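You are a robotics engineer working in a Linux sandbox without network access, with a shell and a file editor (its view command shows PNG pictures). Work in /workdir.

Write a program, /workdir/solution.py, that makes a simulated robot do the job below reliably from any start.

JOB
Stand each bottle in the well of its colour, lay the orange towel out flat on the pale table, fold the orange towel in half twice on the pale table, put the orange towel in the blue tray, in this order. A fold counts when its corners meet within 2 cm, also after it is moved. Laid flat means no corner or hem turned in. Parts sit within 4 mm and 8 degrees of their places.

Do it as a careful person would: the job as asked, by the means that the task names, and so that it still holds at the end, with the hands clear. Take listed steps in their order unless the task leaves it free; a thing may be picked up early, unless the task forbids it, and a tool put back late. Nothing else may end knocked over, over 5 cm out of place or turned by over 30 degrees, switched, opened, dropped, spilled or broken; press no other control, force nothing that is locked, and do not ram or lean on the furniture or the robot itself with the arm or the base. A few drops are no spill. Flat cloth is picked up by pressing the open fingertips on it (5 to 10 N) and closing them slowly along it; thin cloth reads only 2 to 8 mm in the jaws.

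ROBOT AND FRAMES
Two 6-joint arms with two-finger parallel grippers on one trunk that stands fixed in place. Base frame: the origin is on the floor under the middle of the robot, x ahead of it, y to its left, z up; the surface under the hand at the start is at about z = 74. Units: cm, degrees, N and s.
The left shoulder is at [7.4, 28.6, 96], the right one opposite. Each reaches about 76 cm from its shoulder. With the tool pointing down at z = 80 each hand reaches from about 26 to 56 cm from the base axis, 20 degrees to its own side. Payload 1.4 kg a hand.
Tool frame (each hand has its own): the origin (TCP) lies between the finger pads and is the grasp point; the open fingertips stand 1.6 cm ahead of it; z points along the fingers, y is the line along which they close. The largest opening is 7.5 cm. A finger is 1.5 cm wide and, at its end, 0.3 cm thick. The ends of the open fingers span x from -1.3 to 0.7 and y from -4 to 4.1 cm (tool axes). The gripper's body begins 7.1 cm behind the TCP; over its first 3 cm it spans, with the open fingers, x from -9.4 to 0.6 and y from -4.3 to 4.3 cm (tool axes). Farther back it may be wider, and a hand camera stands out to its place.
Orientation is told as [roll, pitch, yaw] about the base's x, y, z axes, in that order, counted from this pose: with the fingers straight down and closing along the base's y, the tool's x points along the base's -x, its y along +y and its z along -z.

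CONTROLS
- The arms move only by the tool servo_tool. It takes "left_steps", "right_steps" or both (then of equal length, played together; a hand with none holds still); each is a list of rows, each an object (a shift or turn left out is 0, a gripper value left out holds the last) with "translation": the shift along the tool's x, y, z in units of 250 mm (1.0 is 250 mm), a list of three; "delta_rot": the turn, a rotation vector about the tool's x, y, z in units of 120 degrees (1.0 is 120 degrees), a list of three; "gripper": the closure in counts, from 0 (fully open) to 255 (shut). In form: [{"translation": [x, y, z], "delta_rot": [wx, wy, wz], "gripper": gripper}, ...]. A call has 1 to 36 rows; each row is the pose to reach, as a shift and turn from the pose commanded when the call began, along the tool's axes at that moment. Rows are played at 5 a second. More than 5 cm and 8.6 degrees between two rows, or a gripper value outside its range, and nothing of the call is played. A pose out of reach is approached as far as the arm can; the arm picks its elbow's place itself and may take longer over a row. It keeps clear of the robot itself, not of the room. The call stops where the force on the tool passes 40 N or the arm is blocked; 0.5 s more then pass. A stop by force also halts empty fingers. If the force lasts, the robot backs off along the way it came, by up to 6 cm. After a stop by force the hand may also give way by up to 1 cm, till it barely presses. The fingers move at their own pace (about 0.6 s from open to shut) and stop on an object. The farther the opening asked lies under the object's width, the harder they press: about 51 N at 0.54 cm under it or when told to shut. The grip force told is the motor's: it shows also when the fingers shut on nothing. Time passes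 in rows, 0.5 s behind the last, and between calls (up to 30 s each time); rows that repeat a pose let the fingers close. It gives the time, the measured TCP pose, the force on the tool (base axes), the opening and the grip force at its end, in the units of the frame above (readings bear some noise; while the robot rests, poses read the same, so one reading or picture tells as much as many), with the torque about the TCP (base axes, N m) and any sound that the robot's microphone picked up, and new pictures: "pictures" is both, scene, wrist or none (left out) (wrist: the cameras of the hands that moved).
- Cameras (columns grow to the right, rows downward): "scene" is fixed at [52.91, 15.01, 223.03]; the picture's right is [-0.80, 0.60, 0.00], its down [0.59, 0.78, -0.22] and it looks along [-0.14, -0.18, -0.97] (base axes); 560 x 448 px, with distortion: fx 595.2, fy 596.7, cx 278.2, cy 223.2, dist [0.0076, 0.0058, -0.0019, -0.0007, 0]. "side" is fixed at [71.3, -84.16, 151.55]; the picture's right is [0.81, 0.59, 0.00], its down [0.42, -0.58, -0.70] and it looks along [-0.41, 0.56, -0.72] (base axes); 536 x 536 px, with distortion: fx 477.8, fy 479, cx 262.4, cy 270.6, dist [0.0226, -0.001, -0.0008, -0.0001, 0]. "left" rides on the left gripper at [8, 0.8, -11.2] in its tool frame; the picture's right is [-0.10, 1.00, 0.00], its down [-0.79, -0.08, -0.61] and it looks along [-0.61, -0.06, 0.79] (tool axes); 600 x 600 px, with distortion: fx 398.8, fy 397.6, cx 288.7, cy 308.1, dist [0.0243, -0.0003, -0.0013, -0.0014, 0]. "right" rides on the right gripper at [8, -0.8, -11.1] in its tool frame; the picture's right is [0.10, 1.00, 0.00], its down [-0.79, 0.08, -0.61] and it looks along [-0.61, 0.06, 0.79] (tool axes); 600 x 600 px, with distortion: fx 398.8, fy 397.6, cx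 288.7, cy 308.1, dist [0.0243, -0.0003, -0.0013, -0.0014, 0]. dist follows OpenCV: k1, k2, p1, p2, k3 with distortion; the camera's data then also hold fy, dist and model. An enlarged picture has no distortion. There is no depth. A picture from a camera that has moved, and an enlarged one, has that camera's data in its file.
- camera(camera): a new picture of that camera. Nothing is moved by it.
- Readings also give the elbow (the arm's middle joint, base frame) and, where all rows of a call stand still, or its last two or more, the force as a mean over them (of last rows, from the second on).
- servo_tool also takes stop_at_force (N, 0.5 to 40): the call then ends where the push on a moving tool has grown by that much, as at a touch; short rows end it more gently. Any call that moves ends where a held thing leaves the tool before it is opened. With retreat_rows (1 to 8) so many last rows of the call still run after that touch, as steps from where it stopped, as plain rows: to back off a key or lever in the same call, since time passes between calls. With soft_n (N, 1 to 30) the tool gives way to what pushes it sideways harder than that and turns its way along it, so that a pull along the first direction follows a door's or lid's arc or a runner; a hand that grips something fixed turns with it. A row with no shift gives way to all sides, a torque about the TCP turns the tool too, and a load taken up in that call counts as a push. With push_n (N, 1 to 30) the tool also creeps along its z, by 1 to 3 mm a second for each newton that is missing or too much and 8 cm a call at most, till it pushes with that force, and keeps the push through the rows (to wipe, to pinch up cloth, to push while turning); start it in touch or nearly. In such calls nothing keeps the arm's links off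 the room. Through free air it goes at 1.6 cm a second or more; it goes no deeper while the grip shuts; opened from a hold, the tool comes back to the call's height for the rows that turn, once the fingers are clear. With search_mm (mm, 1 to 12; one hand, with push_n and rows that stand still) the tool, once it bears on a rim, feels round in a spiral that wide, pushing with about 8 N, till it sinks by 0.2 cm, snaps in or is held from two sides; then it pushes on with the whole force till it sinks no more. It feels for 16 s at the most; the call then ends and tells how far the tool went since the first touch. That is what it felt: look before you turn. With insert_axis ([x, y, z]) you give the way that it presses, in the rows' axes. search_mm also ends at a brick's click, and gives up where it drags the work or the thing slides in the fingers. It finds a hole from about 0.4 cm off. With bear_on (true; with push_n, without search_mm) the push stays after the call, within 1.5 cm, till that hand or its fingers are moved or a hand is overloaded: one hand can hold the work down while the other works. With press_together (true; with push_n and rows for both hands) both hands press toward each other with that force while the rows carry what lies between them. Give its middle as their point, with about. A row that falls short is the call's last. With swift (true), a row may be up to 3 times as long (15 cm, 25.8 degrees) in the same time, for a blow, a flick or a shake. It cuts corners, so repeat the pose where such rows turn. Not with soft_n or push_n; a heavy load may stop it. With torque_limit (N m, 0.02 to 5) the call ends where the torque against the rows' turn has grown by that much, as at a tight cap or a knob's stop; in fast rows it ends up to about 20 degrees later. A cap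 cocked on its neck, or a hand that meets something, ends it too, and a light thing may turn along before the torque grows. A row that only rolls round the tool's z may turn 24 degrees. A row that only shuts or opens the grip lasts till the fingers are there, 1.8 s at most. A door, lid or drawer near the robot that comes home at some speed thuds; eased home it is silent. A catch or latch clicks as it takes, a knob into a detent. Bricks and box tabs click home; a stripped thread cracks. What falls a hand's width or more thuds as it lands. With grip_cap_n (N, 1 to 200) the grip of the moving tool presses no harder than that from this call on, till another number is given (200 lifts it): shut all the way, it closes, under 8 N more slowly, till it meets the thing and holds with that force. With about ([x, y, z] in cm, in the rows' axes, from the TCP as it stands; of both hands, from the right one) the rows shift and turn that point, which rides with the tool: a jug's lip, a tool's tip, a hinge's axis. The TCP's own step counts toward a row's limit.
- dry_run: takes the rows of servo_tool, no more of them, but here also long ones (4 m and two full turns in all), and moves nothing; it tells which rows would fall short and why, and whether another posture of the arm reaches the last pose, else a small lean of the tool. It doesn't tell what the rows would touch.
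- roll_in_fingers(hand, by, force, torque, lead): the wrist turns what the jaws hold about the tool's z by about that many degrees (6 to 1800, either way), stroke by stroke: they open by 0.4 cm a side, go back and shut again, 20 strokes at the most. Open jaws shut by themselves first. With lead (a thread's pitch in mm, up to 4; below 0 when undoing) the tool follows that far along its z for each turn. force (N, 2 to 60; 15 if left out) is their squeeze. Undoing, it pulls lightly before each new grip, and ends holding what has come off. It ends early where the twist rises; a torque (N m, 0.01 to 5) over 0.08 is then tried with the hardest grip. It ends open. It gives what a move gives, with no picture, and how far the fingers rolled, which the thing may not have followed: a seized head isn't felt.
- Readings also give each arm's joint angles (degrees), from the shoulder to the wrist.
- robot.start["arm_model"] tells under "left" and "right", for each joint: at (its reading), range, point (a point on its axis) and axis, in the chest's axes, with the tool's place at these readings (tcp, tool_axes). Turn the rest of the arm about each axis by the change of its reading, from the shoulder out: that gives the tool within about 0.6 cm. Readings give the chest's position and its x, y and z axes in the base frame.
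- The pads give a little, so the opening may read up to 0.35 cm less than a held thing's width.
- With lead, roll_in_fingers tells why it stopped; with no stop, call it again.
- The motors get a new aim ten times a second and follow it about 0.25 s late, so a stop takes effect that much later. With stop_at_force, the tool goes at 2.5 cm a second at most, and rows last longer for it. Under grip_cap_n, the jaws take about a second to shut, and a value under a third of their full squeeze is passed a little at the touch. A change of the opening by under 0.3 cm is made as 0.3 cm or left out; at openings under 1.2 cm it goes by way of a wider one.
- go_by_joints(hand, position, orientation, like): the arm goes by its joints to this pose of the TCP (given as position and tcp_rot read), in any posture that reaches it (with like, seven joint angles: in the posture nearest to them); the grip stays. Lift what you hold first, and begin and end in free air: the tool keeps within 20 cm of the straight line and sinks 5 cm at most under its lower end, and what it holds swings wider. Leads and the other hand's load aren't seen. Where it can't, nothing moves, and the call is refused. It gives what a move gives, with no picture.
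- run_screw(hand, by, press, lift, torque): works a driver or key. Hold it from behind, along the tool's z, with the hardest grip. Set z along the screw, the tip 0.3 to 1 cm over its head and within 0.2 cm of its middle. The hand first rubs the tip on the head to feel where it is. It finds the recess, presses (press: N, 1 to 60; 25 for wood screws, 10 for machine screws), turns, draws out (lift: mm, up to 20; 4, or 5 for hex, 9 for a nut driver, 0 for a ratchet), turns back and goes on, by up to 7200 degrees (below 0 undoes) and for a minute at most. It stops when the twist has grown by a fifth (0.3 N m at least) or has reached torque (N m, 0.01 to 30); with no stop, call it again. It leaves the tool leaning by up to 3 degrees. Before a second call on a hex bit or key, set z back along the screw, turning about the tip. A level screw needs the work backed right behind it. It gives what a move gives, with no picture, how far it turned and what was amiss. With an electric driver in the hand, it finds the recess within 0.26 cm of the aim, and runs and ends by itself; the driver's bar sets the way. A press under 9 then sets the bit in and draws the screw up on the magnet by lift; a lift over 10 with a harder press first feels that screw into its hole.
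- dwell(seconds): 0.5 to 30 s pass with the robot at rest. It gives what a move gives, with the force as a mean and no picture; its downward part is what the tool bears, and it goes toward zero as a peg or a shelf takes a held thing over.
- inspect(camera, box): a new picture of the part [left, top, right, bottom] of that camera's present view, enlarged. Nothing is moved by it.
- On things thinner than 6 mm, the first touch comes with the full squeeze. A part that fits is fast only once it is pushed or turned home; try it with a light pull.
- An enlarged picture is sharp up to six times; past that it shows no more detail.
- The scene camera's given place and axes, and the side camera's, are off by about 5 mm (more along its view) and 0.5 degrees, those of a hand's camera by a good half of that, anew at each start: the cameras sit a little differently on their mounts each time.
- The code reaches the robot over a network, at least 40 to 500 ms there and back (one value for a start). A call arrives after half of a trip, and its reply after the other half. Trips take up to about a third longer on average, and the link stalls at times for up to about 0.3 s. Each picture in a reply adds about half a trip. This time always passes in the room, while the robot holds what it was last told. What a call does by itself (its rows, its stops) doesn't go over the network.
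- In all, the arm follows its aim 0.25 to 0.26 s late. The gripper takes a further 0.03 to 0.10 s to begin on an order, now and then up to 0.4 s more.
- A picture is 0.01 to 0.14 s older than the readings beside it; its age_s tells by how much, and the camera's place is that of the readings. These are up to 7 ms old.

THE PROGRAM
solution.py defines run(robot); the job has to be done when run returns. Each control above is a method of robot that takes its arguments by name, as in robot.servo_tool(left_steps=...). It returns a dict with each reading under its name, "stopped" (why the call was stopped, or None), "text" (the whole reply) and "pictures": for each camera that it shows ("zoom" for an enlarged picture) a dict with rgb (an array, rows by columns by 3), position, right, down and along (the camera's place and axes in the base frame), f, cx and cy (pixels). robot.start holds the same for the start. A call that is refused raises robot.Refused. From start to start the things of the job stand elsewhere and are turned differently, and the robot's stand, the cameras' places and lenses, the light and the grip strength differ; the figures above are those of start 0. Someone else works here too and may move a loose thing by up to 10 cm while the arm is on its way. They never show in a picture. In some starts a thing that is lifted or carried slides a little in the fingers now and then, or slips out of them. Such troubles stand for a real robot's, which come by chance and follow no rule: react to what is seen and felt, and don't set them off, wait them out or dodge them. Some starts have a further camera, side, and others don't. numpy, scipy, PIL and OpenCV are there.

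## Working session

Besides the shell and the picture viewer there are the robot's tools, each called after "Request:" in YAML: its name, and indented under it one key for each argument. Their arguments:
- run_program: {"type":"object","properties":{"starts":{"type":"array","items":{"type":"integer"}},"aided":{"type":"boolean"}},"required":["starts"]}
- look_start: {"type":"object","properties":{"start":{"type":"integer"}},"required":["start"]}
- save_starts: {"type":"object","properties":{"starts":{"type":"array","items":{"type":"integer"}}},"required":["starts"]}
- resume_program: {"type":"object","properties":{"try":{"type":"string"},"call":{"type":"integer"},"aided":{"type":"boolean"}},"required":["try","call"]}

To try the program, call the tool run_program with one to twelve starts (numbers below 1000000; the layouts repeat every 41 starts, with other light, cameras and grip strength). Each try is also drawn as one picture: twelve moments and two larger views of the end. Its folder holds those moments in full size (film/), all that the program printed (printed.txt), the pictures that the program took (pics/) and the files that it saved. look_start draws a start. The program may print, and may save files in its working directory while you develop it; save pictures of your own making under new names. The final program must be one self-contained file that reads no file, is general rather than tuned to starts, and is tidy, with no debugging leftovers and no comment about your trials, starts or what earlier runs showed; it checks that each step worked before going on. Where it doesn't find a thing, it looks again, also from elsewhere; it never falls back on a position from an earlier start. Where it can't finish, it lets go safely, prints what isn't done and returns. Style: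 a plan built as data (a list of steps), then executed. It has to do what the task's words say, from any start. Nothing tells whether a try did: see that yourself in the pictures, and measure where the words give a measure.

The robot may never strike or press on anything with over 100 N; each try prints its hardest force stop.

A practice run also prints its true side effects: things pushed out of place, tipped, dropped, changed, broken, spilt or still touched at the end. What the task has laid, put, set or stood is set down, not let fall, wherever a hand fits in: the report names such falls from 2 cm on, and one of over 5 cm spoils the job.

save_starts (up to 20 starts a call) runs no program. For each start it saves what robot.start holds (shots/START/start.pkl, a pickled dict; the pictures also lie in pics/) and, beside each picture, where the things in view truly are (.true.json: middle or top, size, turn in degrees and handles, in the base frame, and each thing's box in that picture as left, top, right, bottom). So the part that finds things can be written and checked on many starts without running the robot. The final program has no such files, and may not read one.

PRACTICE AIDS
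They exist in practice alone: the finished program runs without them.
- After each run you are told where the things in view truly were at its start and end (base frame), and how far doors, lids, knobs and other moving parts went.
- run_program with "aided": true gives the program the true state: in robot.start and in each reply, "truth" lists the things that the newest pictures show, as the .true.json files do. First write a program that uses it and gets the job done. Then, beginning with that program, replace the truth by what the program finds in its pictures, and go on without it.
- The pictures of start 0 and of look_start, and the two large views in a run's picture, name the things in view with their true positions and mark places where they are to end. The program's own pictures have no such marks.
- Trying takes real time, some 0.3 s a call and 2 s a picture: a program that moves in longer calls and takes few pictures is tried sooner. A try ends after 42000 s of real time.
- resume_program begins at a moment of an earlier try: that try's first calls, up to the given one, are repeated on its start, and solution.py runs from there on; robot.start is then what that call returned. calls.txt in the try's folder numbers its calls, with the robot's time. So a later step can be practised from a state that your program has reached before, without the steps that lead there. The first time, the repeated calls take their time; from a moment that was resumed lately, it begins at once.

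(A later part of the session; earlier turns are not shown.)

View /workdir/viz/a.jpg

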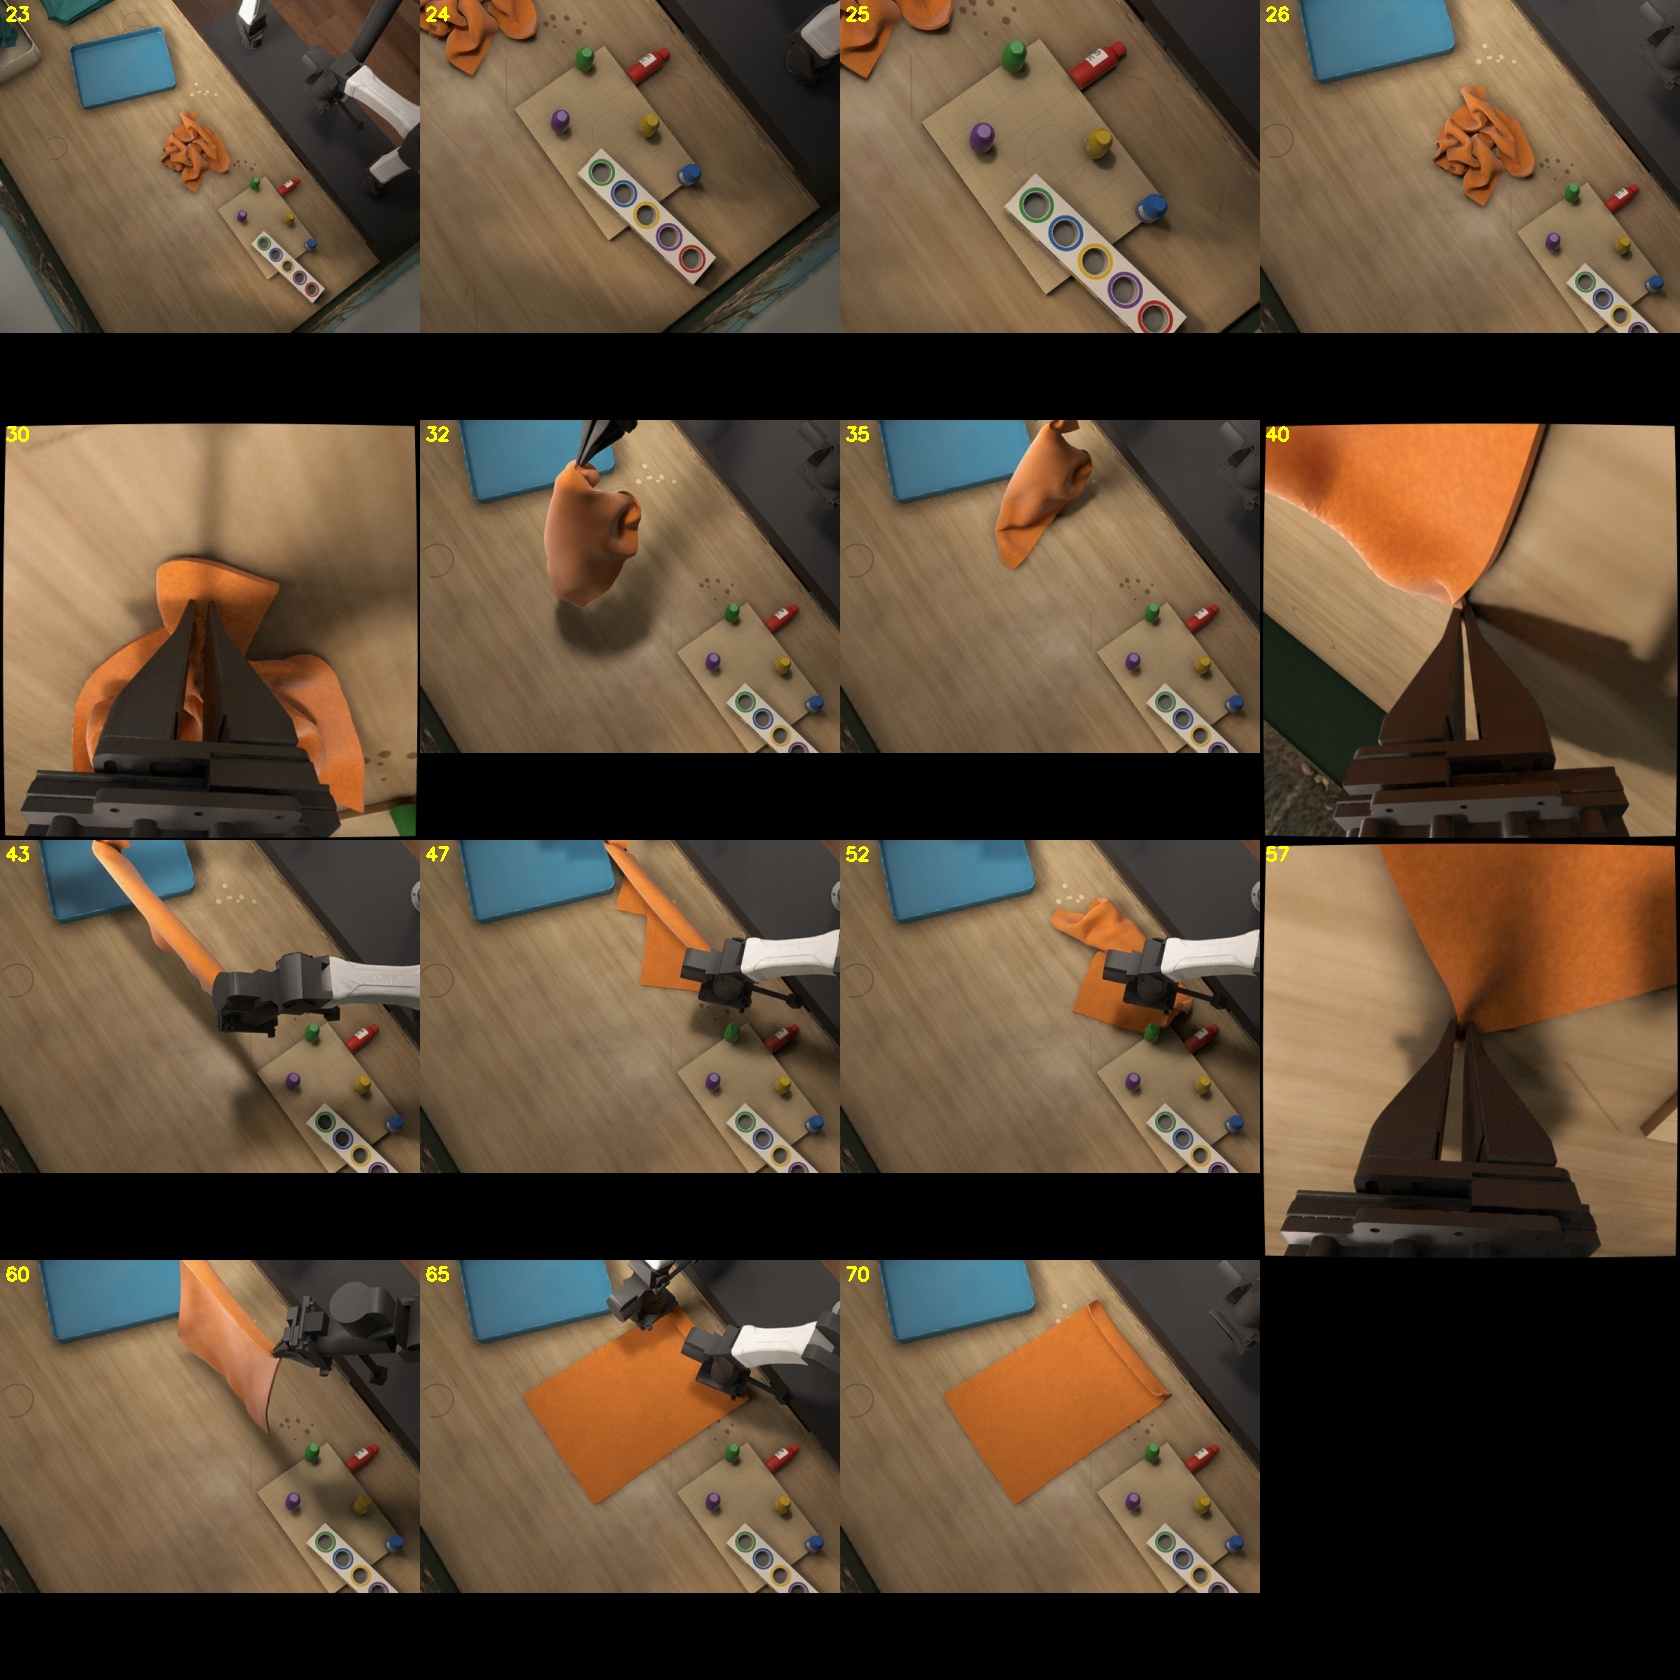

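```bash
cd /workdir && sed -n 1,16p runs/006_start22/calls.txt | cut -c1-400; grep -h "out of reach" runs/006*/log.txt | cut -c1-330; for s in 1 3 7 27; do grep -h "^\[1[03] " runs/006_start$s/log.txt | cut -c1-150; done; grep -h "stop_at_force" runs/006_start22/log.txt | head -1
```

```text
1 0.9 s servo_tool
2 3.4 s servo_tool
3 3.5 s inspect
4 3.8 s inspect
5 4.2 s inspect
6 4.5 s inspect
7 7.7 s servo_tool
8 7.9 s camera
9 8.7 s camera
10 10.7 s servo_tool
11 10.9 s camera
12 11.5 s camera
13 14.9 s servo_tool
14 15.1 s camera
15 15.7 s camera
16 19.0 s servo_tool
[10 11s]    mv l tip [43.35 15.07 91.04] err [-3.45 -0.07  1.23] 1.49 F [-1.9  0.5 -1.2] w 0.0   ['left hand out of reach, approached as far as the arm can: row 3 (row 3: joint 4 at its end (1 is at the shoulder); short by 0.7 cm and 0.0 degrees)', 'right hand out of reach, approached as far as the arm can: row 3 (row 3: joint 4
[10 11s]    mv r tip [ 43.46 -14.86  91.04] err [-3.37  0.22  1.21] 1.64 F [-1.7  0.  -0.8] w 0.0   ['left hand out of reach, approached as far as the arm can: row 3 (row 3: joint 4 at its end (1 is at the shoulder); short by 0.7 cm and 0.0 degrees)', 'right hand out of reach, approached as far as the arm can: row 3 (row 3: join
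[68 108s]    mv l tip [22.   -0.71 79.3 ] err [ -0.04   0.35 -11.7 ] 0.3 F [ 0.8  0.2 -0.6] w 4.0   ["right hand out of reach, approached as far as the arm can: row 1 (row 1: the arm would meet the robot's body; short by 1.4 cm and 0.0 degrees)"]
[68 108s]    mv r tip [ 21.91 -28.15  78.34] err [ -0.25  -0.17 -12.63] 0.35 F [ 0.6 -0.6 -1.5] w 3.96   ["right hand out of reach, approached as far as the arm can: row 1 (row 1: the arm would meet the robot's body; short by 1.4 cm and 0.0 degrees)"]
[69 109s]    mv l tip [20.91 -0.89 81.2 ] err [ 12.39  -5.23 -16.65] 22.35 F [ 1.2 -2.8 -1.2] w 4.0   ["right hand out of reach, approached as far as the arm can: row 1 (row 1: the arm would meet the robot's body; short by 3.1 cm and 8.0 degrees)"]
[69 109s]    mv r tip [ 21.92 -28.15  78.37] err [ 15.18  27.34 -19.6 ] 97.46 F [ 0.1  0.4 -0.8] w 3.96   ["right hand out of reach, approached as far as the arm can: row 1 (row 1: the arm would meet the robot's body; short by 3.1 cm and 8.0 degrees)"]
[10 11s]    mv l tip [43.51 14.67 91.17] err [-3.16 -0.5   1.39] 1.73 F [-4.8  1.8 -1.8] w 0.0   ['left hand out of reach, approached as far as the arm can: row 3 (row 3: joint 4 at its end (1 is at the shoulder); short by 0.5 cm and 0.0 degrees)']
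[10 11s]    mv r tip [ 45.61 -14.63  90.31] err [-1.18  0.48  0.59] 4.47 F [-4.9 -2.  -2.4] w 0.0   ['left hand out of reach, approached as far as the arm can: row 3 (row 3: joint 4 at its end (1 is at the shoulder); short by 0.5 cm and 0.0 degrees)']
[54 88s]    mv r tip [41.05 -7.84 87.64] err [-0.19 -1.12 11.69] 1.57 F [2.8 1.5 0.2] w 3.97   ['right hand out of reach, approached as far as the arm can: row 10 (row 10: the arm would meet the other arm; short by 1.1 cm and 1.0 degrees)']
[10 15s]    mv l tip [43.71 15.08 90.91] err [-3.12 -0.09  1.08] 1.67 F [-4.1  1.6 -0.5] w 0.0   ['right hand out of reach, approached as far as the arm can: row 3 (row 3: joint 4 at its end (1 is at the shoulder); short by 0.7 cm and 0.0 degrees)']
[10 15s]    mv r tip [ 43.46 -15.06  91.06] err [-3.4   0.09  1.23] 2.21 F [-5.5 -1.5 -1. ] w 0.0   ['right hand out of reach, approached as far as the arm can: row 3 (row 3: joint 4 at its end (1 is at the shoulder); short by 0.7 cm and 0.0 degrees)']
[58 100s]    mv l tip [27.1  17.82 93.48] err [0.1  0.06 0.08] 0.19 F [-0.1  0.6 -0.8] w 0.0   ['right hand out of reach, approached as far as the arm can: row 5 (row 5: joint 4 at its end (1 is at the shoulder); short by 2.4 cm and 0.0 degrees)']
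[58 100s]    mv r tip [ 50.41 -25.19  90.22] err [ 0.08  0.05 -2.8 ] 0.86 F [ 5.1  0.1 -0.4] w 0.51   ['right hand out of reach, approached as far as the arm can: row 5 (row 5: joint 4 at its end (1 is at the shoulder); short by 2.4 cm and 0.0 degrees)']
[10 10s]    mv l tip [43.93 15.35 90.82] err [-2.86  0.27  0.96] 1.8 F [-5.3  2.  -1.9] w 0.0   ['left hand out of reach, approached as far as the arm can: row 3 (row 3: joint 4 at its end (1 is at the shoulder); short by 0.6 cm and 0.0 degrees)', 'right hand out of reach, approached as far as the arm can: row 3 (row 3: joint 4 
[10 10s]    mv r tip [ 43.12 -14.27  91.04] err [-3.61  0.88  1.21] 2.94 F [-0.4 -1.   1.5] w 0.0   ['left hand out of reach, approached as far as the arm can: row 3 (row 3: joint 4 at its end (1 is at the shoulder); short by 0.6 cm and 0.0 degrees)', 'right hand out of reach, approached as far as the arm can: row 3 (row 3: join
[68 95s]    mv l tip [22.11 -5.24 79.75] err [  0.15  -0.43 -11.28] 0.19 F [ 0.5 -0.8 -1.5] w 4.0   ["right hand out of reach, approached as far as the arm can: row 1 (row 1: the arm would meet the robot's body; short by 1.0 cm and 0.0 degrees)"]
[68 95s]    mv r tip [ 23.22 -31.61  78.05] err [ -0.39   0.11 -12.56] 0.64 F [ 1.8 -0.3 -2.1] w 4.0   ["right hand out of reach, approached as far as the arm can: row 1 (row 1: the arm would meet the robot's body; short by 1.0 cm and 0.0 degrees)"]
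[69 96s]    mv l tip [20.99 -5.1  81.51] err [ 12.66 -10.04 -16.58] 20.43 F [ 1.7 -4.3 -1.7] w 4.0   ["right hand out of reach, approached as far as the arm can: row 1 (row 1: the arm would meet the robot's body; short by 2.9 cm and 7.0 degrees)"]
[69 96s]    mv r tip [ 23.21 -31.62  78.09] err [ 16.22  21.81 -19.64] 83.48 F [ 1.  -0.1 -1. ] w 4.0   ["right hand out of reach, approached as far as the arm can: row 1 (row 1: the arm would meet the robot's body; short by 2.9 cm and 7.0 degrees)"]
[10 12s]    mv l tip [43.22 14.72 90.91] err [-3.58 -0.35  1.05] 2.33 F [-3.1  1.  -0.7] w 0.0   ['left hand out of reach, approached as far as the arm can: row 3 (row 3: joint 4 at its end (1 is at the shoulder); short by 1.1 cm and 1.0 degrees)']
[10 12s]    mv r tip [ 43.89 -15.14  90.83] err [-2.99 -0.08  1.02] 2.23 F [-5.2 -1.  -1.8] w 0.0   ['left hand out of reach, approached as far as the arm can: row 3 (row 3: joint 4 at its end (1 is at the shoulder); short by 1.1 cm and 1.0 degrees)']
[54 82s]    mv r tip [36.55 -8.08 88.86] err [ -4.27 -17.42  12.89] 26.15 F [-2.6 -2.1 -0.9] w 4.0   ['right hand out of reach, approached as far as the arm can: row 8 (row 8: the arm would meet the other arm; short by 0.7 cm and 1.0 degrees)']
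[55 84s]    mv r tip [36.87 -6.7  87.53] err [ -2.82 -11.41  10.71] 16.99 F [-1.6 -0.2 -0.6] w 4.0 {'stop_at_force': 6}  ['right hand out of reach, approached as far as the arm can: row 5 (row 5: the arm would meet the other arm; short by 0.5 cm and 0.0 degrees)']
[10 11s]    mv l tip [43.35 15.07 91.04] err [-3.45 -0.07  1.23] 1.49 F [-1.9  0.5 -1.2] w 0.0   ['left hand out of reach, approached as far as the ar
[10 11s]    mv r tip [ 43.46 -14.86  91.04] err [-3.37  0.22  1.21] 1.64 F [-1.7  0.  -0.8] w 0.0   ['left hand out of reach, approached as far as the
[13 15s]    mv l tip [61.97 14.82 93.85] err [-0.05 -0.16  0.1 ] 0.4 F [-2.7  1.  -1.2] w 0.0   
[13 15s]    mv r tip [ 61.95 -15.05  93.54] err [-0.07 -0.08 -0.21] 0.17 F [4.3 1.7 1.4] w 0.0   
[10 10s]    mv l tip [43.93 15.35 90.82] err [-2.86  0.27  0.96] 1.8 F [-5.3  2.  -1.9] w 0.0   ['left hand out of reach, approached as far as the arm
[10 10s]    mv r tip [ 43.12 -14.27  91.04] err [-3.61  0.88  1.21] 2.94 F [-0.4 -1.   1.5] w 0.0   ['left hand out of reach, approached as far as the
[13 15s]    mv l tip [61.33 15.09 93.08] err [-0.64  0.12 -0.66] 0.95 F [ 3.  -1.3  0.8] w 0.0   
[13 15s]    mv r tip [ 61.82 -15.15  93.73] err [-0.22 -0.17 -0.02] 0.52 F [1.1 0.  0.7] w 0.0   
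[10 12s]    mv l tip [43.22 14.72 90.91] err [-3.58 -0.35  1.05] 2.33 F [-3.1  1.  -0.7] w 0.0   ['left hand out of reach, approached as far as the ar
[10 12s]    mv r tip [ 43.89 -15.14  90.83] err [-2.99 -0.08  1.02] 2.23 F [-5.2 -1.  -1.8] w 0.0   ['left hand out of reach, approached as far as the
[13 16s]    mv l tip [61.83 15.13 93.72] err [-0.2   0.16 -0.03] 0.3 F [1.6 0.  0.3] w 0.0   
[13 16s]    mv r tip [ 62.28 -14.84  93.85] err [0.27 0.15 0.12] 0.98 F [-2.4 -1.3 -1.6] w 0.0   
[10 15s]    mv l tip [43.71 15.08 90.91] err [-3.12 -0.09  1.08] 1.67 F [-4.1  1.6 -0.5] w 0.0   ['right hand out of reach, approached as far as the a
[10 15s]    mv r tip [ 43.46 -15.06  91.06] err [-3.4   0.09  1.23] 2.21 F [-5.5 -1.5 -1. ] w 0.0   ['right hand out of reach, approached as far as th
[13 19s]    mv l tip [62.27 14.87 93.5 ] err [ 0.27 -0.11 -0.24] 0.66 F [-0.4 -0.9  0.3] w 0.0   
[13 19s]    mv r tip [ 62.01 -14.93  93.38] err [-0.01  0.04 -0.36] 0.27 F [-6.4 -0.7 -1.2] w 0.0   
[28 37s]    mv r tip [ 34.45 -22.59  74.72] err [-0.04 -0.09  2.27] 0.66 F [1.1 1.4 2.9] w 3.99 {'stop_at_force': 6} stopped in row 6 (right hand): the force on the tool changed by as much as was asked; the commanded pose now lies on the row's line, as far along as the tool got 
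```

```bash
cd /workdir && ls runs | tr '\n' ' '; grep -rh "short" runs/00[1-5]*/printed.txt runs/00[1-5]*/*.txt 2>/dev/null | cut -c1-700 | sort -u | shuf -n 8 --random-source=solution.py; cat src/e3.py; python3 - <<'E'
import pickle
s=pickle.load(open('/workdir/shots/0/start.pkl','rb'))
print(s['arm_model']['left'])
E
```

```text
003_start0 004_start0 004_start1 004_start18 004_start22 004_start27 004_start4 004_start5 004_start8 005_start5 006_start1 006_start18 006_start22 006_start27 006_start3 006_start7 (20, 30, 76) 19.34285571199044 {'stopped': None, 'text': "left hand would fall short: row 1, 2, 3, 4, 5, 6 (row 1: the arm would meet the robot's body; short by 5.7 cm and 16.0 degrees; no clear posture reaches the last pose from here; it does with the tool turned by [-11.0, 11.0, 0.0] degrees about the base axes)", 'left hand would fall short': "row 1, 2, 3, 4, 5, 6 (row 1: the arm would meet the robot's body; short by 5.7 cm and 16.0 degrees; no clear posture reaches the last pose from here; it does with the tool turned by [-11.0, 11.0, 0.0] degrees about the base axes)", 'pictures': {}}
(17, 15, 76) 28.444075735801107 {'stopped': None, 'text': "left hand would fall short: row 2, 3, 4, 5, 6 (row 2: the arm would meet the robot's body; short by 3.8 cm and 0.0 degrees; no clear posture reaches the last pose from here)", 'left hand would fall short': "row 2, 3, 4, 5, 6 (row 2: the arm would meet the robot's body; short by 3.8 cm and 0.0 degrees; no clear posture reaches the last pose from here)", 'pictures': {}}
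(20, 30, 76) -13.139534179834413 {'stopped': None, 'text': 'left hand would fall short: row 1, 2, 3, 4, 5, 6 (row 1: joint 6 at its end (1 is at the shoulder); short by 2.3 cm and 16.0 degrees; no clear posture reaches the last pose from here)', 'left hand would fall short': 'row 1, 2, 3, 4, 5, 6 (row 1: joint 6 at its end (1 is at the shoulder); short by 2.3 cm and 16.0 degrees; no clear posture reaches the last pose from here)', 'pictures': {}}
(15, 15, 76) 26.275154473861676 {'stopped': None, 'text': "left hand would fall short: row 2, 3, 4, 5, 6 (row 2: the arm would meet the robot's body; short by 3.8 cm and 0.0 degrees; no clear posture reaches the last pose from here)", 'left hand would fall short': "row 2, 3, 4, 5, 6 (row 2: the arm would meet the robot's body; short by 3.8 cm and 0.0 degrees; no clear posture reaches the last pose from here)", 'pictures': {}}
(20, 30, 76) 24.731213011741062 {'stopped': None, 'text': "left hand would fall short: row 2, 3, 4, 5, 6 (row 2: the arm would meet the robot's body; short by 3.9 cm and 0.0 degrees; no clear posture reaches the last pose from here; it does with the tool turned by [0.0, 26.0, 15.0] degrees about the base axes)", 'left hand would fall short': "row 2, 3, 4, 5, 6 (row 2: the arm would meet the robot's body; short by 3.9 cm and 0.0 degrees; no clear posture reaches the last pose from here; it does with the tool turned by [0.0, 26.0, 15.0] degrees about the base axes)", 'pictures': {}}
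(20, 15, 76) 32.34103239012856 {'stopped': None, 'text': "left hand would fall short: row 2, 3, 4, 5, 6 (row 2: the arm would meet the robot's body; short by 3.8 cm and 0.0 degrees; no clear posture reaches the last pose from here; it does with the tool turned by [0.0, 30.0, 0.0] degrees about the base axes)", 'left hand would fall short': "row 2, 3, 4, 5, 6 (row 2: the arm would meet the robot's body; short by 3.8 cm and 0.0 degrees; no clear posture reaches the last pose from here; it does with the tool turned by [0.0, 30.0, 0.0] degrees about the base axes)", 'pictures': {}}
def run(robot):
    import sys,io,contextlib
    f=open('log.txt','w')
    with contextlib.redirect_stdout(f): go(robot)
    f.close()
def go(robot):
    b=Bot(robot)
    TR=[]
    def rec(o): TR.append((b.n,{k:v for k,v in b.last.items() if k not in('pictures','truth')},o.get('truth'),{c:{k:(cv2.imencode('.png',v)[1] if k=='rgb' else v) for k,v in p.items()} for c,p in o['pictures'].items()}))
    def zoom(P,rad,cam='scene'):
        c=robot.start['pictures'][cam]
        d=np.array(P)-c['position'];u=c['cx']+c['f']*d@c['right']/(d@c['along']);v=c['cy']+c['f']*d@c['down']/(d@c['along']);r=rad*c['f']/(d@c['along'])
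        rec(b.call('inspect',camera=cam,box=[max(0,int(u-r*1.25)),max(0,int(v-r)),min(560,int(u+r*1.25)),min(448,int(v+r))]))
    b.move({'left':[((17,12,101),tool(-60))],'right':[((30,-30,101),tool(0))]})
    for n in ('white bottle holder','red treatment bottle','yellow treatment bottle','purple treatment bottle'):
        zoom(thing(robot.start,n)['centre'],12 if 'holder' in n else 8)
    for spin,g in ((0,0),(0,255),(90,255)):
        R=tool(0,90,spin);p=np.array([62,-38,105.])
        b.go('right',p,R,grip=g,hold=3)
        zoom(p+R@[-3,0,-12],18)
    for p,R in (((20,15,76),tool(0)),((20,15,76),tool(-90)),((17,15,76),tool(-90)),((15,15,76),tool(-90)),((20,30,76),tool(90,45)),((20,30,76),tool(-90,-30)),((20,30,76),tool(0))):
        p0,R0=b.cmd['left'];rows=[]
        for z in (12,8,6,4,2,0):
            rows.append(dict(translation=(R0.T@(np.array(p)+[0,0,z]-p0)/25).tolist(),delta_rot=(Rot.from_matrix(R0.T@R).as_rotvec(degrees=True)/120).tolist()))
        o=robot.dry_run(left_steps=rows);print(p,margin('left',p,R),{k:v for k,v in o.items() if k not in('truth',)})
    pickle.dump(TR,open('tr.pkl','wb'))
{'at': [46.13, 21.12, 0.0, 80.9, 78.28, 90.24, 45.92], 'range': [[-148.0, 173.0], [-88.0, 118.0], [0.0, 0.0], [2.0, 175.0], [-88.0, 88.0], [2.0, 178.0], [-118.0, 118.0]], 'point': [[6.0, 30.0, -4.09], [7.38, 28.56, 0.0], [7.38, 28.56, 0.0], [13.98, 21.7, 24.63], [31.45, 3.52, 25.4], [34.16, 0.7, 17.98], [31.42, 3.58, 14.47]], 'axis': [[0.0, 0.0, -1.0], [0.7209, 0.693, 0.0], [0.0, 0.0, 0.0], [0.7209, 0.693, 0.0], [0.7209, 0.693, 0.0], [0.693, -0.7209, -0.0052], [0.0006, -0.0066, 1.0]], 'slides': [False, False, False, False, False, False, False], 'tcp': [27.01, 3.68, 1.37], 'tool_axes': [[-1.0, 0.0038, 0.0006], [0.0038, 1.0, 0.0066], [-0.0006, 0.0066, -1.0]]}
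```

```bash
cd /workdir
cat > src/t2.py <<'E'
def run(robot):
    rig=Rig(robot)
    for a in rig.arms.values(): a.errors=np.zeros(16)
    rng=np.random.default_rng(int(abs(robot.start['left_position'][0])*1000))
    rig.travel({hand: [Pose(np.clip(arm.aim.p, [0, -30, 96], [60, 30, 130]), arm.aim.R)] for hand, arm in rig.arms.items()})
    out=[]
    def dry(ways,kind):
        steps={h+'_steps':rig.steps(h,[Pose(p,R) for p,R in zip(*w)]) for h,w in ways.items()}
        try: text=rig.call('dry_run',**steps)['text']
        except Trouble as e: text='REFUSED '+str(e)
        out.append((kind,{h:tuple(w) for h,w in ways.items()},{h:tuple(a.read) for h,a in rig.arms.items()},text))
    def way(h,lo,hi):
        while True:
            p=tip_pose(rng.uniform(lo,hi),attitude(rng.uniform(-180,180),abs(rng.normal(0,30)),rng.uniform(-180,180)))
            if rig.arms[h].slack(p)>4: break
        return forward(h,np.linspace(inverse(h,rig.arms[h].told),inverse(h,p),37)[1:])
    def to(ql,qr):
        rig.travel({h:[forward(h,q) for q in np.linspace(inverse(h,rig.arms[h].aim),Q,4)[1:]] for h,Q in (('left',ql),('right',qr))})
    to((-20,10,100,60,0,0),(-35,10,100,60,0,0))
    for k in range(30): dry({'left':way('left',[8,-15,75],[30,40,rng.choice([85,110])])},'body')
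    to((-5,10,100,60,0,0),(10,10,100,60,0,0))
    for k in range(30): dry({'right':way('right',[8,-60,75],[30,10,rng.choice([85,110])])},'body')
    to((-15,10,100,60,0,0),(15,10,100,60,0,0))
    for k in range(40):
        c=rng.uniform([28,-25,78],[48,10,105])
        dry({'left':way('left',c-4,c+4),'right':way('right',c-4,c+4)},'both')
    pickle.dump(out,open('dry.pkl','wb'))
E
python3 dev/build.py t2
```

```text
694 lines
```

Request:
run_program:
  starts: [0,1,3,4,5,22]

```text
start 0: the program ran to its end; ended at 30 s after 104 calls; force stops 0; side effects: none; picture: runs/007_start0/film.png
truly, at the start (base frame, cm): white bottle holder middle [39.1, 22.4, 76.3], turned -88.0 degrees; green treatment bottle middle [20.4, 13.5, 75.4], turned 95.0 degrees; blue treatment bottle middle [32.5, 32.6, 78.9], turned 27.0 degrees; yellow treatment bottle middle [28.9, 11.7, 78.9], turned -88.0 degrees; purple treatment bottle middle [28.6, 22.1, 78.9], turned -88.0 degrees; red treatment bottle middle [20.2, 16.4, 75.4], turned -82.0 degrees; orange towel middle [33.4, -22.4, 76.4], its own corners [[42.5, -24.1, 74.3], [39.5, -13.2, 74.3], [32.8, -9.0, 74.3], [20.2, -30.2, 74.5]], 28% lying open; pale table top [50.0, -29.2, 74.0], turned 90.0 degrees; towel tray top [32.7, -45.9, 74.4], turned -67.0 degrees; small project board middle [34.1, 22.2, 74.4], turned -88.0 degrees; blue tray middle [32.7, -45.9, 75.7], turned -67.0 degrees
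truly, at the end (base frame, cm): white bottle holder middle [39.1, 22.4, 76.3], turned -88.0 degrees; green treatment bottle middle [20.4, 13.5, 75.4], turned 95.0 degrees; blue treatment bottle middle [32.5, 32.6, 78.9], turned 27.0 degrees; yellow treatment bottle middle [28.9, 11.7, 78.9], turned -88.0 degrees; purple treatment bottle middle [28.6, 22.1, 78.9], turned -88.0 degrees; red treatment bottle middle [20.2, 16.4, 75.4], turned -82.0 degrees; orange towel middle [33.4, -22.4, 76.4], its own corners [[42.5, -24.1, 74.3], [39.5, -13.2, 74.3], [32.8, -9.0, 74.3], [20.2, -30.2, 74.5]], 28% lying open; pale table top [50.0, -29.2, 74.0], turned 90.0 degrees; towel tray top [32.7, -45.9, 74.4], turned -67.0 degrees; small project board middle [34.1, 22.2, 74.4], turned -88.0 degrees; blue tray middle [32.7, -45.9, 75.7], turned -67.0 degrees

start 1: the program ran to its end; ended at 27 s after 104 calls; force stops 0; side effects: none; picture: runs/007_start1/film.png
truly, at the start (base frame, cm): white bottle holder middle [42.2, 18.8, 76.3], turned 99.0 degrees; green treatment bottle middle [22.5, 14.3, 75.4], turned -95.0 degrees; blue treatment bottle middle [33.1, 31.7, 78.9], turned -95.0 degrees; yellow treatment bottle middle [32.4, 14.5, 78.9], turned 77.0 degrees; purple treatment bottle middle [23.4, 23.0, 75.4], turned -79.0 degrees; red treatment bottle middle [32.7, 26.5, 78.9], turned -95.0 degrees; orange towel middle [45.4, -12.2, 76.6], its own corners [[54.3, -11.2, 74.3], [49.4, -0.2, 74.3], [42.5, 0.2, 75.2], [36.4, -21.6, 74.3]], 23% lying open; pale table top [55.0, -29.2, 74.0], turned 90.0 degrees; towel tray top [41.8, -51.8, 74.4], turned -81.0 degrees; small project board middle [37.7, 20.8, 74.4], turned -95.0 degrees
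truly, at the end (base frame, cm): white bottle holder middle [42.2, 18.8, 76.3], turned 99.0 degrees; green treatment bottle middle [22.5, 14.3, 75.4], turned -95.0 degrees; blue treatment bottle middle [33.1, 31.7, 78.9], turned -95.0 degrees; yellow treatment bottle middle [32.4, 14.5, 78.9], turned 77.0 degrees; purple treatment bottle middle [23.4, 23.0, 75.4], turned -79.0 degrees; red treatment bottle middle [32.7, 26.5, 78.9], turned -95.0 degrees; orange towel middle [45.4, -12.2, 76.6], its own corners [[54.3, -11.2, 74.3], [49.4, -0.2, 74.3], [42.5, 0.2, 75.2], [36.4, -21.6, 74.3]], 23% lying open; pale table top [55.0, -29.2, 74.0], turned 90.0 degrees; towel tray top [41.8, -51.8, 74.4], turned -81.0 degrees; small project board middle [37.7, 20.8, 74.4], turned -95.0 degrees; blue tray middle [41.8, -51.8, 75.7], turned -81.0 degrees

start 3: the program ran to its end; ended at 22 s after 104 calls; force stops 0; side effects: none; picture: runs/007_start3/film.png
truly, at the start (base frame, cm): white bottle holder middle [40.6, 24.0, 76.3], turned -78.0 degrees; green treatment bottle middle [36.4, 7.2, 78.9], turned 128.0 degrees; blue treatment bottle middle [28.3, 33.6, 75.4], turned -8.0 degrees; yellow treatment bottle middle [28.9, 14.8, 78.9], turned 100.0 degrees; purple treatment bottle middle [42.7, 7.7, 78.9], turned 132.0 degrees; red treatment bottle middle [30.5, 21.4, 78.9], turned -98.0 degrees; orange towel middle [38.9, -24.3, 76.2], its own corners [[48.3, -25.7, 74.3], [42.6, -15.4, 74.3], [36.8, -11.0, 74.3], [25.9, -32.5, 74.5]], 29% lying open; pale table top [55.0, -34.3, 74.0], turned 90.0 degrees; towel tray top [47.6, -54.4, 74.4], turned -116.0 degrees; small project board middle [35.2, 15.5, 74.4], turned -98.0 degrees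; blue tray middle [47.6, -54.4, 75.7], turned -116.0 degrees
truly, at the end (base frame, cm): white bottle holder middle [40.6, 24.0, 76.3], turned -78.0 degrees; green treatment bottle middle [36.4, 7.2, 78.9], turned 128.0 degrees; blue treatment bottle middle [28.3, 33.6, 75.4], turned -8.0 degrees; yellow treatment bottle middle [28.9, 14.8, 78.9], turned 100.0 degrees; purple treatment bottle middle [42.7, 7.7, 78.9], turned 132.0 degrees; red treatment bottle middle [30.5, 21.4, 78.9], turned -98.0 degrees; orange towel middle [38.9, -24.3, 76.2], its own corners [[48.3, -25.7, 74.3], [42.6, -15.4, 74.3], [36.8, -11.0, 74.3], [25.9, -32.5, 74.5]], 29% lying open; pale table top [55.0, -34.3, 74.0], turned 90.0 degrees; towel tray top [47.6, -54.4, 74.4], turned -116.0 degrees; small project board middle [35.2, 15.5, 74.4], turned -98.0 degrees; blue tray middle [47.6, -54.4, 75.7], turned -116.0 degrees

start 4: the program ran to its end; ended at 14 s after 104 calls; force stops 0; side effects: none; picture: runs/007_start4/film.png
truly, at the start (base frame, cm): white bottle holder middle [44.4, 22.1, 76.3], turned -88.0 degrees; green treatment bottle middle [30.7, 33.8, 78.9], turned -176.0 degrees; blue treatment bottle middle [37.3, 33.7, 78.9], turned 178.0 degrees; yellow treatment bottle middle [25.8, 12.1, 75.4], turned -90.0 degrees; purple treatment bottle middle [25.0, 21.0, 75.4], turned -89.0 degrees; red treatment bottle middle [38.7, 18.8, 78.9], turned 2.0 degrees; orange towel middle [48.8, -18.5, 76.2], its own corners [[57.8, -18.0, 74.3], [49.9, -8.6, 74.3], [44.1, -5.4, 75.5], [37.6, -28.9, 74.5]], 30% lying open; pale table top [55.0, -29.2, 74.0], turned 90.0 degrees; towel tray top [39.5, -53.4, 74.4], turned -112.0 degrees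; small project board middle [39.4, 22.0, 74.4], turned -88.0 degrees
truly, at the end (base frame, cm): white bottle holder middle [44.4, 22.1, 76.3], turned -88.0 degrees; green treatment bottle middle [30.7, 33.8, 78.9], turned -176.0 degrees; blue treatment bottle middle [37.3, 33.7, 78.9], turned 178.0 degrees; yellow treatment bottle middle [25.8, 12.1, 75.4], turned -90.0 degrees; purple treatment bottle middle [25.0, 21.0, 75.4], turned -89.0 degrees; red treatment bottle middle [38.7, 18.8, 78.9], turned 2.0 degrees; orange towel middle [48.8, -18.5, 76.2], its own corners [[57.8, -18.0, 74.3], [49.9, -8.6, 74.3], [44.1, -5.4, 75.5], [37.6, -28.9, 74.5]], 30% lying open; pale table top [55.0, -29.2, 74.0], turned 90.0 degrees; towel tray top [39.5, -53.4, 74.4], turned -112.0 degrees; small project board middle [39.4, 22.0, 74.4], turned -88.0 degrees; blue tray middle [39.5, -53.4, 75.7], turned -112.0 degrees

start 5: the program ran to its end; ended at 38 s after 104 calls; force stops 0; side effects: none; picture: runs/007_start5/film.png
truly, at the start (base frame, cm): white bottle holder middle [46.7, 17.2, 76.3], turned 84.0 degrees; green treatment bottle middle [37.3, 15.7, 78.9], turned -4.0 degrees; blue treatment bottle middle [29.0, 34.2, 78.9], turned 99.0 degrees; yellow treatment bottle middle [23.8, 18.9, 75.4], turned 87.0 degrees; purple treatment bottle middle [32.3, 5.8, 75.4], turned 1.0 degrees; red treatment bottle middle [22.9, 27.0, 75.4], turned -88.0 degrees; orange towel middle [43.9, -14.3, 76.3], its own corners [[53.4, -16.0, 74.3], [47.9, -5.4, 74.3], [41.7, -1.5, 74.3], [32.6, -25.2, 74.4]], 29% lying open; pale table top [55.0, -29.2, 74.0], turned 90.0 degrees; towel tray top [40.7, -42.1, 74.4], turned -84.0 degrees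; small project board middle [38.2, 22.9, 74.4], turned -89.0 degrees; blue tray middle [40.7, -42.1, 75.7], turned -84.0 degrees
truly, at the end (base frame, cm): white bottle holder middle [46.7, 17.2, 76.3], turned 84.0 degrees; green treatment bottle middle [37.3, 15.7, 78.9], turned -4.0 degrees; blue treatment bottle middle [29.0, 34.2, 78.9], turned 99.0 degrees; yellow treatment bottle middle [23.8, 18.9, 75.4], turned 87.0 degrees; purple treatment bottle middle [32.3, 5.8, 75.4], turned 1.0 degrees; red treatment bottle middle [22.9, 27.0, 75.4], turned -88.0 degrees; orange towel middle [43.9, -14.3, 76.3], its own corners [[53.4, -16.0, 74.3], [47.9, -5.4, 74.3], [41.7, -1.5, 74.3], [32.6, -25.2, 74.4]], 29% lying open; pale table top [55.0, -29.2, 74.0], turned 90.0 degrees; towel tray top [40.7, -42.1, 74.4], turned -84.0 degrees; small project board middle [38.2, 22.9, 74.4], turned -89.0 degrees; blue tray middle [40.7, -42.1, 75.7], turned -84.0 degrees

start 22: the program ran to its end; ended at 23 s after 104 calls; force stops 0; side effects: none; picture: runs/007_start22/film.png
truly, at the start (base frame, cm): white bottle holder middle [39.7, 33.8, 76.3], turned 101.0 degrees; green treatment bottle middle [32.6, 8.0, 78.9], turned -40.0 degrees; blue treatment bottle middle [30.3, 32.9, 78.9], turned 127.0 degrees; yellow treatment bottle middle [30.7, 22.9, 78.9], turned 11.0 degrees; purple treatment bottle middle [42.0, 14.0, 78.9], turned -60.0 degrees; red treatment bottle middle [23.6, 14.7, 75.4], turned 90.0 degrees; orange towel middle [42.7, -13.0, 76.3], its own corners [[52.0, -13.4, 74.3], [46.7, -2.8, 74.3], [36.7, -0.6, 77.9], [33.2, -24.0, 74.3]], 27% lying open; pale table top [55.0, -29.2, 74.0], turned 90.0 degrees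; towel tray top [44.6, -51.5, 74.4], turned -110.0 degrees; small project board middle [37.1, 20.6, 74.4], turned -90.0 degrees; blue tray middle [44.6, -51.5, 75.7], turned -110.0 degrees
truly, at the end (base frame, cm): white bottle holder middle [39.7, 33.8, 76.3], turned 101.0 degrees; green treatment bottle middle [32.6, 8.0, 78.9], turned -40.0 degrees; blue treatment bottle middle [30.3, 32.9, 78.9], turned 127.0 degrees; yellow treatment bottle middle [30.7, 22.9, 78.9], turned 11.0 degrees; purple treatment bottle middle [42.0, 14.0, 78.9], turned -60.0 degrees; red treatment bottle middle [23.6, 14.7, 75.4], turned 90.0 degrees; orange towel middle [42.7, -13.0, 76.3], its own corners [[52.0, -13.4, 74.3], [46.7, -2.8, 74.3], [36.7, -0.6, 77.9], [33.2, -24.0, 74.3]], 27% lying open; pale table top [55.0, -29.2, 74.0], turned 90.0 degrees; towel tray top [44.6, -51.5, 74.4], turned -110.0 degrees; small project board middle [37.1, 20.6, 74.4], turned -90.0 degrees; blue tray middle [44.6, -51.5, 75.7], turned -110.0 degrees
```

```bash
cd /workdir && cat > dev/dry.py <<'E'
import pickle,glob,re,collections
from sol import *
D=[d for f in glob.glob('/workdir/runs/007_*/dry.pkl') for d in pickle.load(open(f,'rb'))]
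def first(text,h):
    m=re.search(h+r' hand would fall short: row (\d+)[^(]*\(row \d+: ([^;]*);',text)
    return (int(m.group(1))-1,m.group(2)) if m else (None,'ok')
if __name__=='__main__':
    print(collections.Counter((k,h,first(t,h)[1]) for k,w,r,t in D for h in w))
    print([t for k,w,r,t in D if 'short' not in t][0]);print([t for k,w,r,t in D if k=='both'][0]);print([t for k,w,r,t in D if 'REF' in t][:2])
E
cd dev && python3 dry.py
```

```text
Counter({('both', 'right', 'ok'): 171, ('both', 'left', 'ok'): 139, ('body', 'right', 'ok'): 113, ('both', 'left', 'the arm would meet the other arm'): 101, ('body', 'left', 'ok'): 95, ('body', 'left', "the arm would meet the robot's body"): 85, ('both', 'right', 'the arm would meet the other arm'): 67, ('body', 'right', "the arm would meet the robot's body"): 66, ('both', 'right', "the arm would meet the robot's body"): 2, ('body', 'right', 'joint 6 at its end (1 is at the shoulder)'): 1})
every row is in reach
every row is in reach
[]
```

```bash
cd /workdir && cat > dev/dry2.py <<'E'
from dry import *
FINGER_SHAPE=[(0.15,1.5,.3),(1,1.9,.45),(2,2.4,.7),(3,3.5,1.0),(4,4.8,1.4),(5.5,7,2.2)]
def hand_balls(opening):
    b=[(0.7-t/2-s*(w-t),side*(opening+t)/2,1.6-d,t/2) for d,w,t in FINGER_SHAPE for s in (0,.5,1) for side in(-1,1)]
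    n=['finger']*len(b)
    b2=[(x,y,-7.4,1.5) for x in(-0.8,-4.4,-8) for y in(-3,0,3)];b+=b2;n+=['body']*len(b2)
    b+=[(-4.4,0,-11.5,3.3),(4,0,-11.5,1.5),(8.9,0,-12.3,2.2)];n+=['motor','brk','cam']
    return np.array(b),n
def balls(h,pose,opening=7.5):
    B,n=hand_balls(opening);q=inverse(h,pose);e,end,w,_=skeleton(h,q)
    c=np.vstack([placed(pose,B[:,:3]),w,np.linspace(end,e,6)])
    return c,np.r_[B[:,3],3.5,[3.5]*6],n+['wrist','end','f1','f2','f3','f4','elbow'],(e,end)
def seg(c,a,b):
    t=np.clip((c-a)@(b-a)/((b-a)@(b-a)),0,1);return norm(c-a-t[:,None]*(b-a))
def dists(h,pose):
    c,r,n,(e,end)=balls(h,pose);o={}
    o['plate']=box_distance(c-[0,0,82],np.array([17,42.5,3]))-r
    o['base']=seg(c,shoulder(h)-11*UP,shoulder(h)-4*UP)-r
    s=shoulder(h)+2*unit(at_height(e-shoulder(h),0))*np.sign(inverse(h,pose)[1])
    o['upper']=(seg(c,s,e)-r)[:-5]
    o['fore']=(seg(c,e,end+(e-end)*.25)-r)[:-7]
    return {k:(round(v.min(),1),n[v.argmin()]) for k,v in o.items()}
if __name__=='__main__':
    rows=[];ok=[]
    for k,w,r,t in D:
        if k!='body': continue
        h=list(w)[0];i,why=first(t,h);P=[Pose(p,R) for p,R in zip(*w[h])]
        if 'body' in why: rows.append((dists(h,P[i]),h,P[i].p))
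        for j in range(max(0,(i or 36)-6),i or 36): ok.append(dists(h,P[j]))
    for key in ('plate','base','upper','fore'):
        for part in sorted({d[key][1] for d in ok}):
            print('ok',key,part,np.sort([d[key][0] for d in ok if d[key][1]==part])[:6])
    for part in ('finger','body','cam','motor','wrist','end','brk'):
        print('fail plate',part,np.sort([d['plate'][0] for d,_,_ in rows if d['plate'][1]==part and d['base'][0]>8 and d['upper'][0]>8]))
    for d,h,p in rows:
        if d['plate'][0]>1.6: print(h[0],p,' '.join('%s %.1f %s'%(k,*v) for k,v in d.items()))
    fail=[];ok=[]
    for k,w,r,t in D:
        if k!='both': continue
        I=[first(t,h)[0] for h in w if 'other' in first(t,h)[1]];i=min(I) if I else None
        def dd(j):
            a=balls('left',Pose(w['left'][0][j],w['left'][1][j]));b=balls('right',Pose(w['right'][0][j],w['right'][1][j]))
            M=norm(a[0][:,None]-b[0])-a[1][:,None]-b[1];u,v=np.unravel_index(M.argmin(),M.shape);return round(float(M.min()),1),a[2][u],b[2][v]
        if i is not None: fail.append(dd(i))
        ok.append(min(dd(j) for j in range(i or 36)))
    print(sorted(fail)[::-1][:14],np.percentile([f[0] for f in fail],[10,50,90]));print(sorted(ok)[:8])
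E
cd dev && python3 dry2.py
```

```text
ok plate body [-0.7  0.2  0.9  1.1  1.2  1.2]
ok plate cam [-1.3 -1.2 -0.7 -0.7 -0.6 -0.4]
ok plate finger [-0.8 -0.8 -0.7 -0.7 -0.6 -0.6]
ok plate wrist [2.8]
ok base body [10.4 10.4 10.9 11.4 12.  12.7]
ok base cam [3.3 3.6 3.9 4.1 4.5 4.6]
ok base elbow [26.3 26.3 26.4 26.5 26.6 26.6]
ok base end [16.  16.8]
ok base f1 [17.5 18.  18.6 19.2 21.1 21.5]
ok base f2 [20.9 21.3 21.6 21.9 21.9 22. ]
ok base f3 [24.9 24.9 25.1 25.6 25.8 25.9]
ok base f4 [25.1 25.2 25.3 25.4 25.5 26.5]
ok base finger [6.2 6.4 6.8 7.1 7.2 7.4]
ok base wrist [15.4 15.6 16.3 16.5 17.  17.1]
ok upper body [5.9 8.  8.4 8.5 8.9 9. ]
ok upper brk [8. 8.]
ok upper cam [2.4 2.5 2.6 2.9 2.9 3.2]
ok upper end [11.7 11.7 11.9 12.2 12.2 12.2]
ok upper finger [4.6 4.6 4.7 4.8 4.9 5. ]
ok upper motor [8.9 9.4]
ok upper wrist [6.4 7.2 7.3 8.  9.3 9.4]
ok fore brk [8.3 8.4 8.5]
ok fore cam [6.8 6.9 7.1 7.1 7.3 7.3]
ok fore motor [9.1 9.2 9.4 9.5 9.6 9.6]
fail plate finger [-1.6 -1.4 -1.4 -1.3 -1.2 -1.2 -1.1 -1.1 -1.1 -1.1 -1.1 -1.  -1.  -1.  -1.  -1.  -1.  -0.9 -0.9 -0.9 -0.9 -0.9 -0.9 -0.9 -0.8 -0.8 -0.8 -0.8 -0.8 -0.8 -0.8 -0.8 -0.8 -0.8 -0.8 -0.8 -0.8 -0.8 -0.8
 -0.8 -0.8 -0.7 -0.7 -0.7 -0.7 -0.6 -0.6 -0.6 -0.6 -0.6 -0.5 -0.5 -0.5 -0.5 -0.5 -0.5 -0.5 -0.5 -0.5 -0.4 -0.4 -0.4 -0.4 -0.4 -0.4 -0.4 -0.4 -0.3 -0.3 -0.3 -0.3 -0.3 -0.2 -0.2 -0.2 -0.2 -0.1 -0.1
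 -0.1 -0.1 -0.1 -0.  -0.  -0.   0.1  0.1  0.1  0.1  0.2  0.2  0.4  0.4  0.5  0.6  0.6  0.7  0.7  0.7  0.7  0.7  0.8  0.8  0.9  0.9 18.9 19.3 19.6]
fail plate body [-1.3 -0.7 -0.2  0.4  0.8]
fail plate cam [-2.  -1.7 -1.2 -1.  -0.9 -0.2  0.2]
fail plate motor []
fail plate wrist []
fail plate end []
fail plate brk []
l [ 12.41  -6.9  107.38] plate 19.6 finger base 27.2 elbow upper 21.7 end fore 9.0 motor
r [ 14.67   8.78 108.21] plate 18.9 finger base 27.4 elbow upper 20.2 cam fore 8.2 brk
r [ 20.9  -22.5   80.68] plate 1.8 finger base 2.8 cam upper 4.5 cam fore 14.7 motor
r [ 18.32 -24.79  94.84] plate 7.0 finger base 8.0 finger upper 4.4 finger fore 11.2 motor
r [ 11.04 -38.3   92.12] plate 4.8 finger base 5.5 finger upper 4.0 finger fore 10.7 motor
r [ 19.67 -25.39  89.41] plate 2.6 finger base 9.4 cam upper 3.1 cam fore 12.3 motor
l [15.54 24.82 98.18] plate 10.1 finger base 10.8 finger upper 2.1 cam fore 10.1 cam
l [16.96 32.1  95.3 ] plate 8.2 finger base 7.5 finger upper 4.0 finger fore 10.7 motor
l [23.19 32.46 90.7 ] plate 5.2 finger base 8.3 cam upper 4.2 cam fore 13.1 motor
l [12.27 19.87 95.04] plate 7.7 finger base 7.7 finger upper 4.1 finger fore 10.7 motor
r [ 11.48 -38.35  90.2 ] plate 3.5 finger base 6.5 finger upper 4.7 finger fore 11.7 motor
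r [ 21.89 -25.96  82.75] plate 3.8 finger base 6.2 cam upper 4.1 cam fore 14.0 motor
l [21.33 31.58 80.32] plate 2.5 finger base 3.1 cam upper 3.9 cam fore 14.6 motor
l [ 12.74  -1.05 106.16] plate 19.3 finger base 27.0 elbow upper 21.7 end fore 9.6 motor
l [10.09 36.46 94.22] plate 7.4 finger base 6.5 finger upper 2.1 cam fore 9.0 cam
r [ 14.21 -34.04  92.98] plate 5.2 finger base 5.7 finger upper 4.4 finger fore 10.3 motor
l [21.82 25.95 85.22] plate 3.4 finger base 6.5 cam upper 2.9 cam fore 13.5 motor
l [19.69 35.41 90.46] plate 4.1 finger base 8.7 cam upper 3.2 cam fore 12.5 motor
r [ 14.39 -39.63  90.11] plate 3.1 finger base 6.9 finger upper 5.4 finger fore 11.9 motor
r [ 18.25 -27.36  92.19] plate 4.4 finger base 7.2 finger upper 5.3 finger fore 10.9 cam
[(6.9, 'finger', 'body'), (6.0, 'finger', 'wrist'), (5.9, 'body', 'body'), (5.3, 'body', 'finger'), (5.1, 'body', 'finger'), (4.6, 'wrist', 'wrist'), (4.6, 'body', 'body'), (4.6, 'body', 'body'), (4.1, 'wrist', 'body'), (4.0, 'body', 'body'), (4.0, 'body', 'body'), (3.8, 'finger', 'finger'), (3.6, 'body', 'body'), (3.5, 'body', 'motor')] [-2.01 -0.4   3.82]
[(-6.1, 'end', 'f2'), (-5.8, 'end', 'end'), (-5.3, 'end', 'f2'), (-5.1, 'wrist', 'wrist'), (-5.0, 'motor', 'motor'), (-5.0, 'wrist', 'motor'), (-4.9, 'wrist', 'motor'), (-4.8, 'wrist', 'wrist')]
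```

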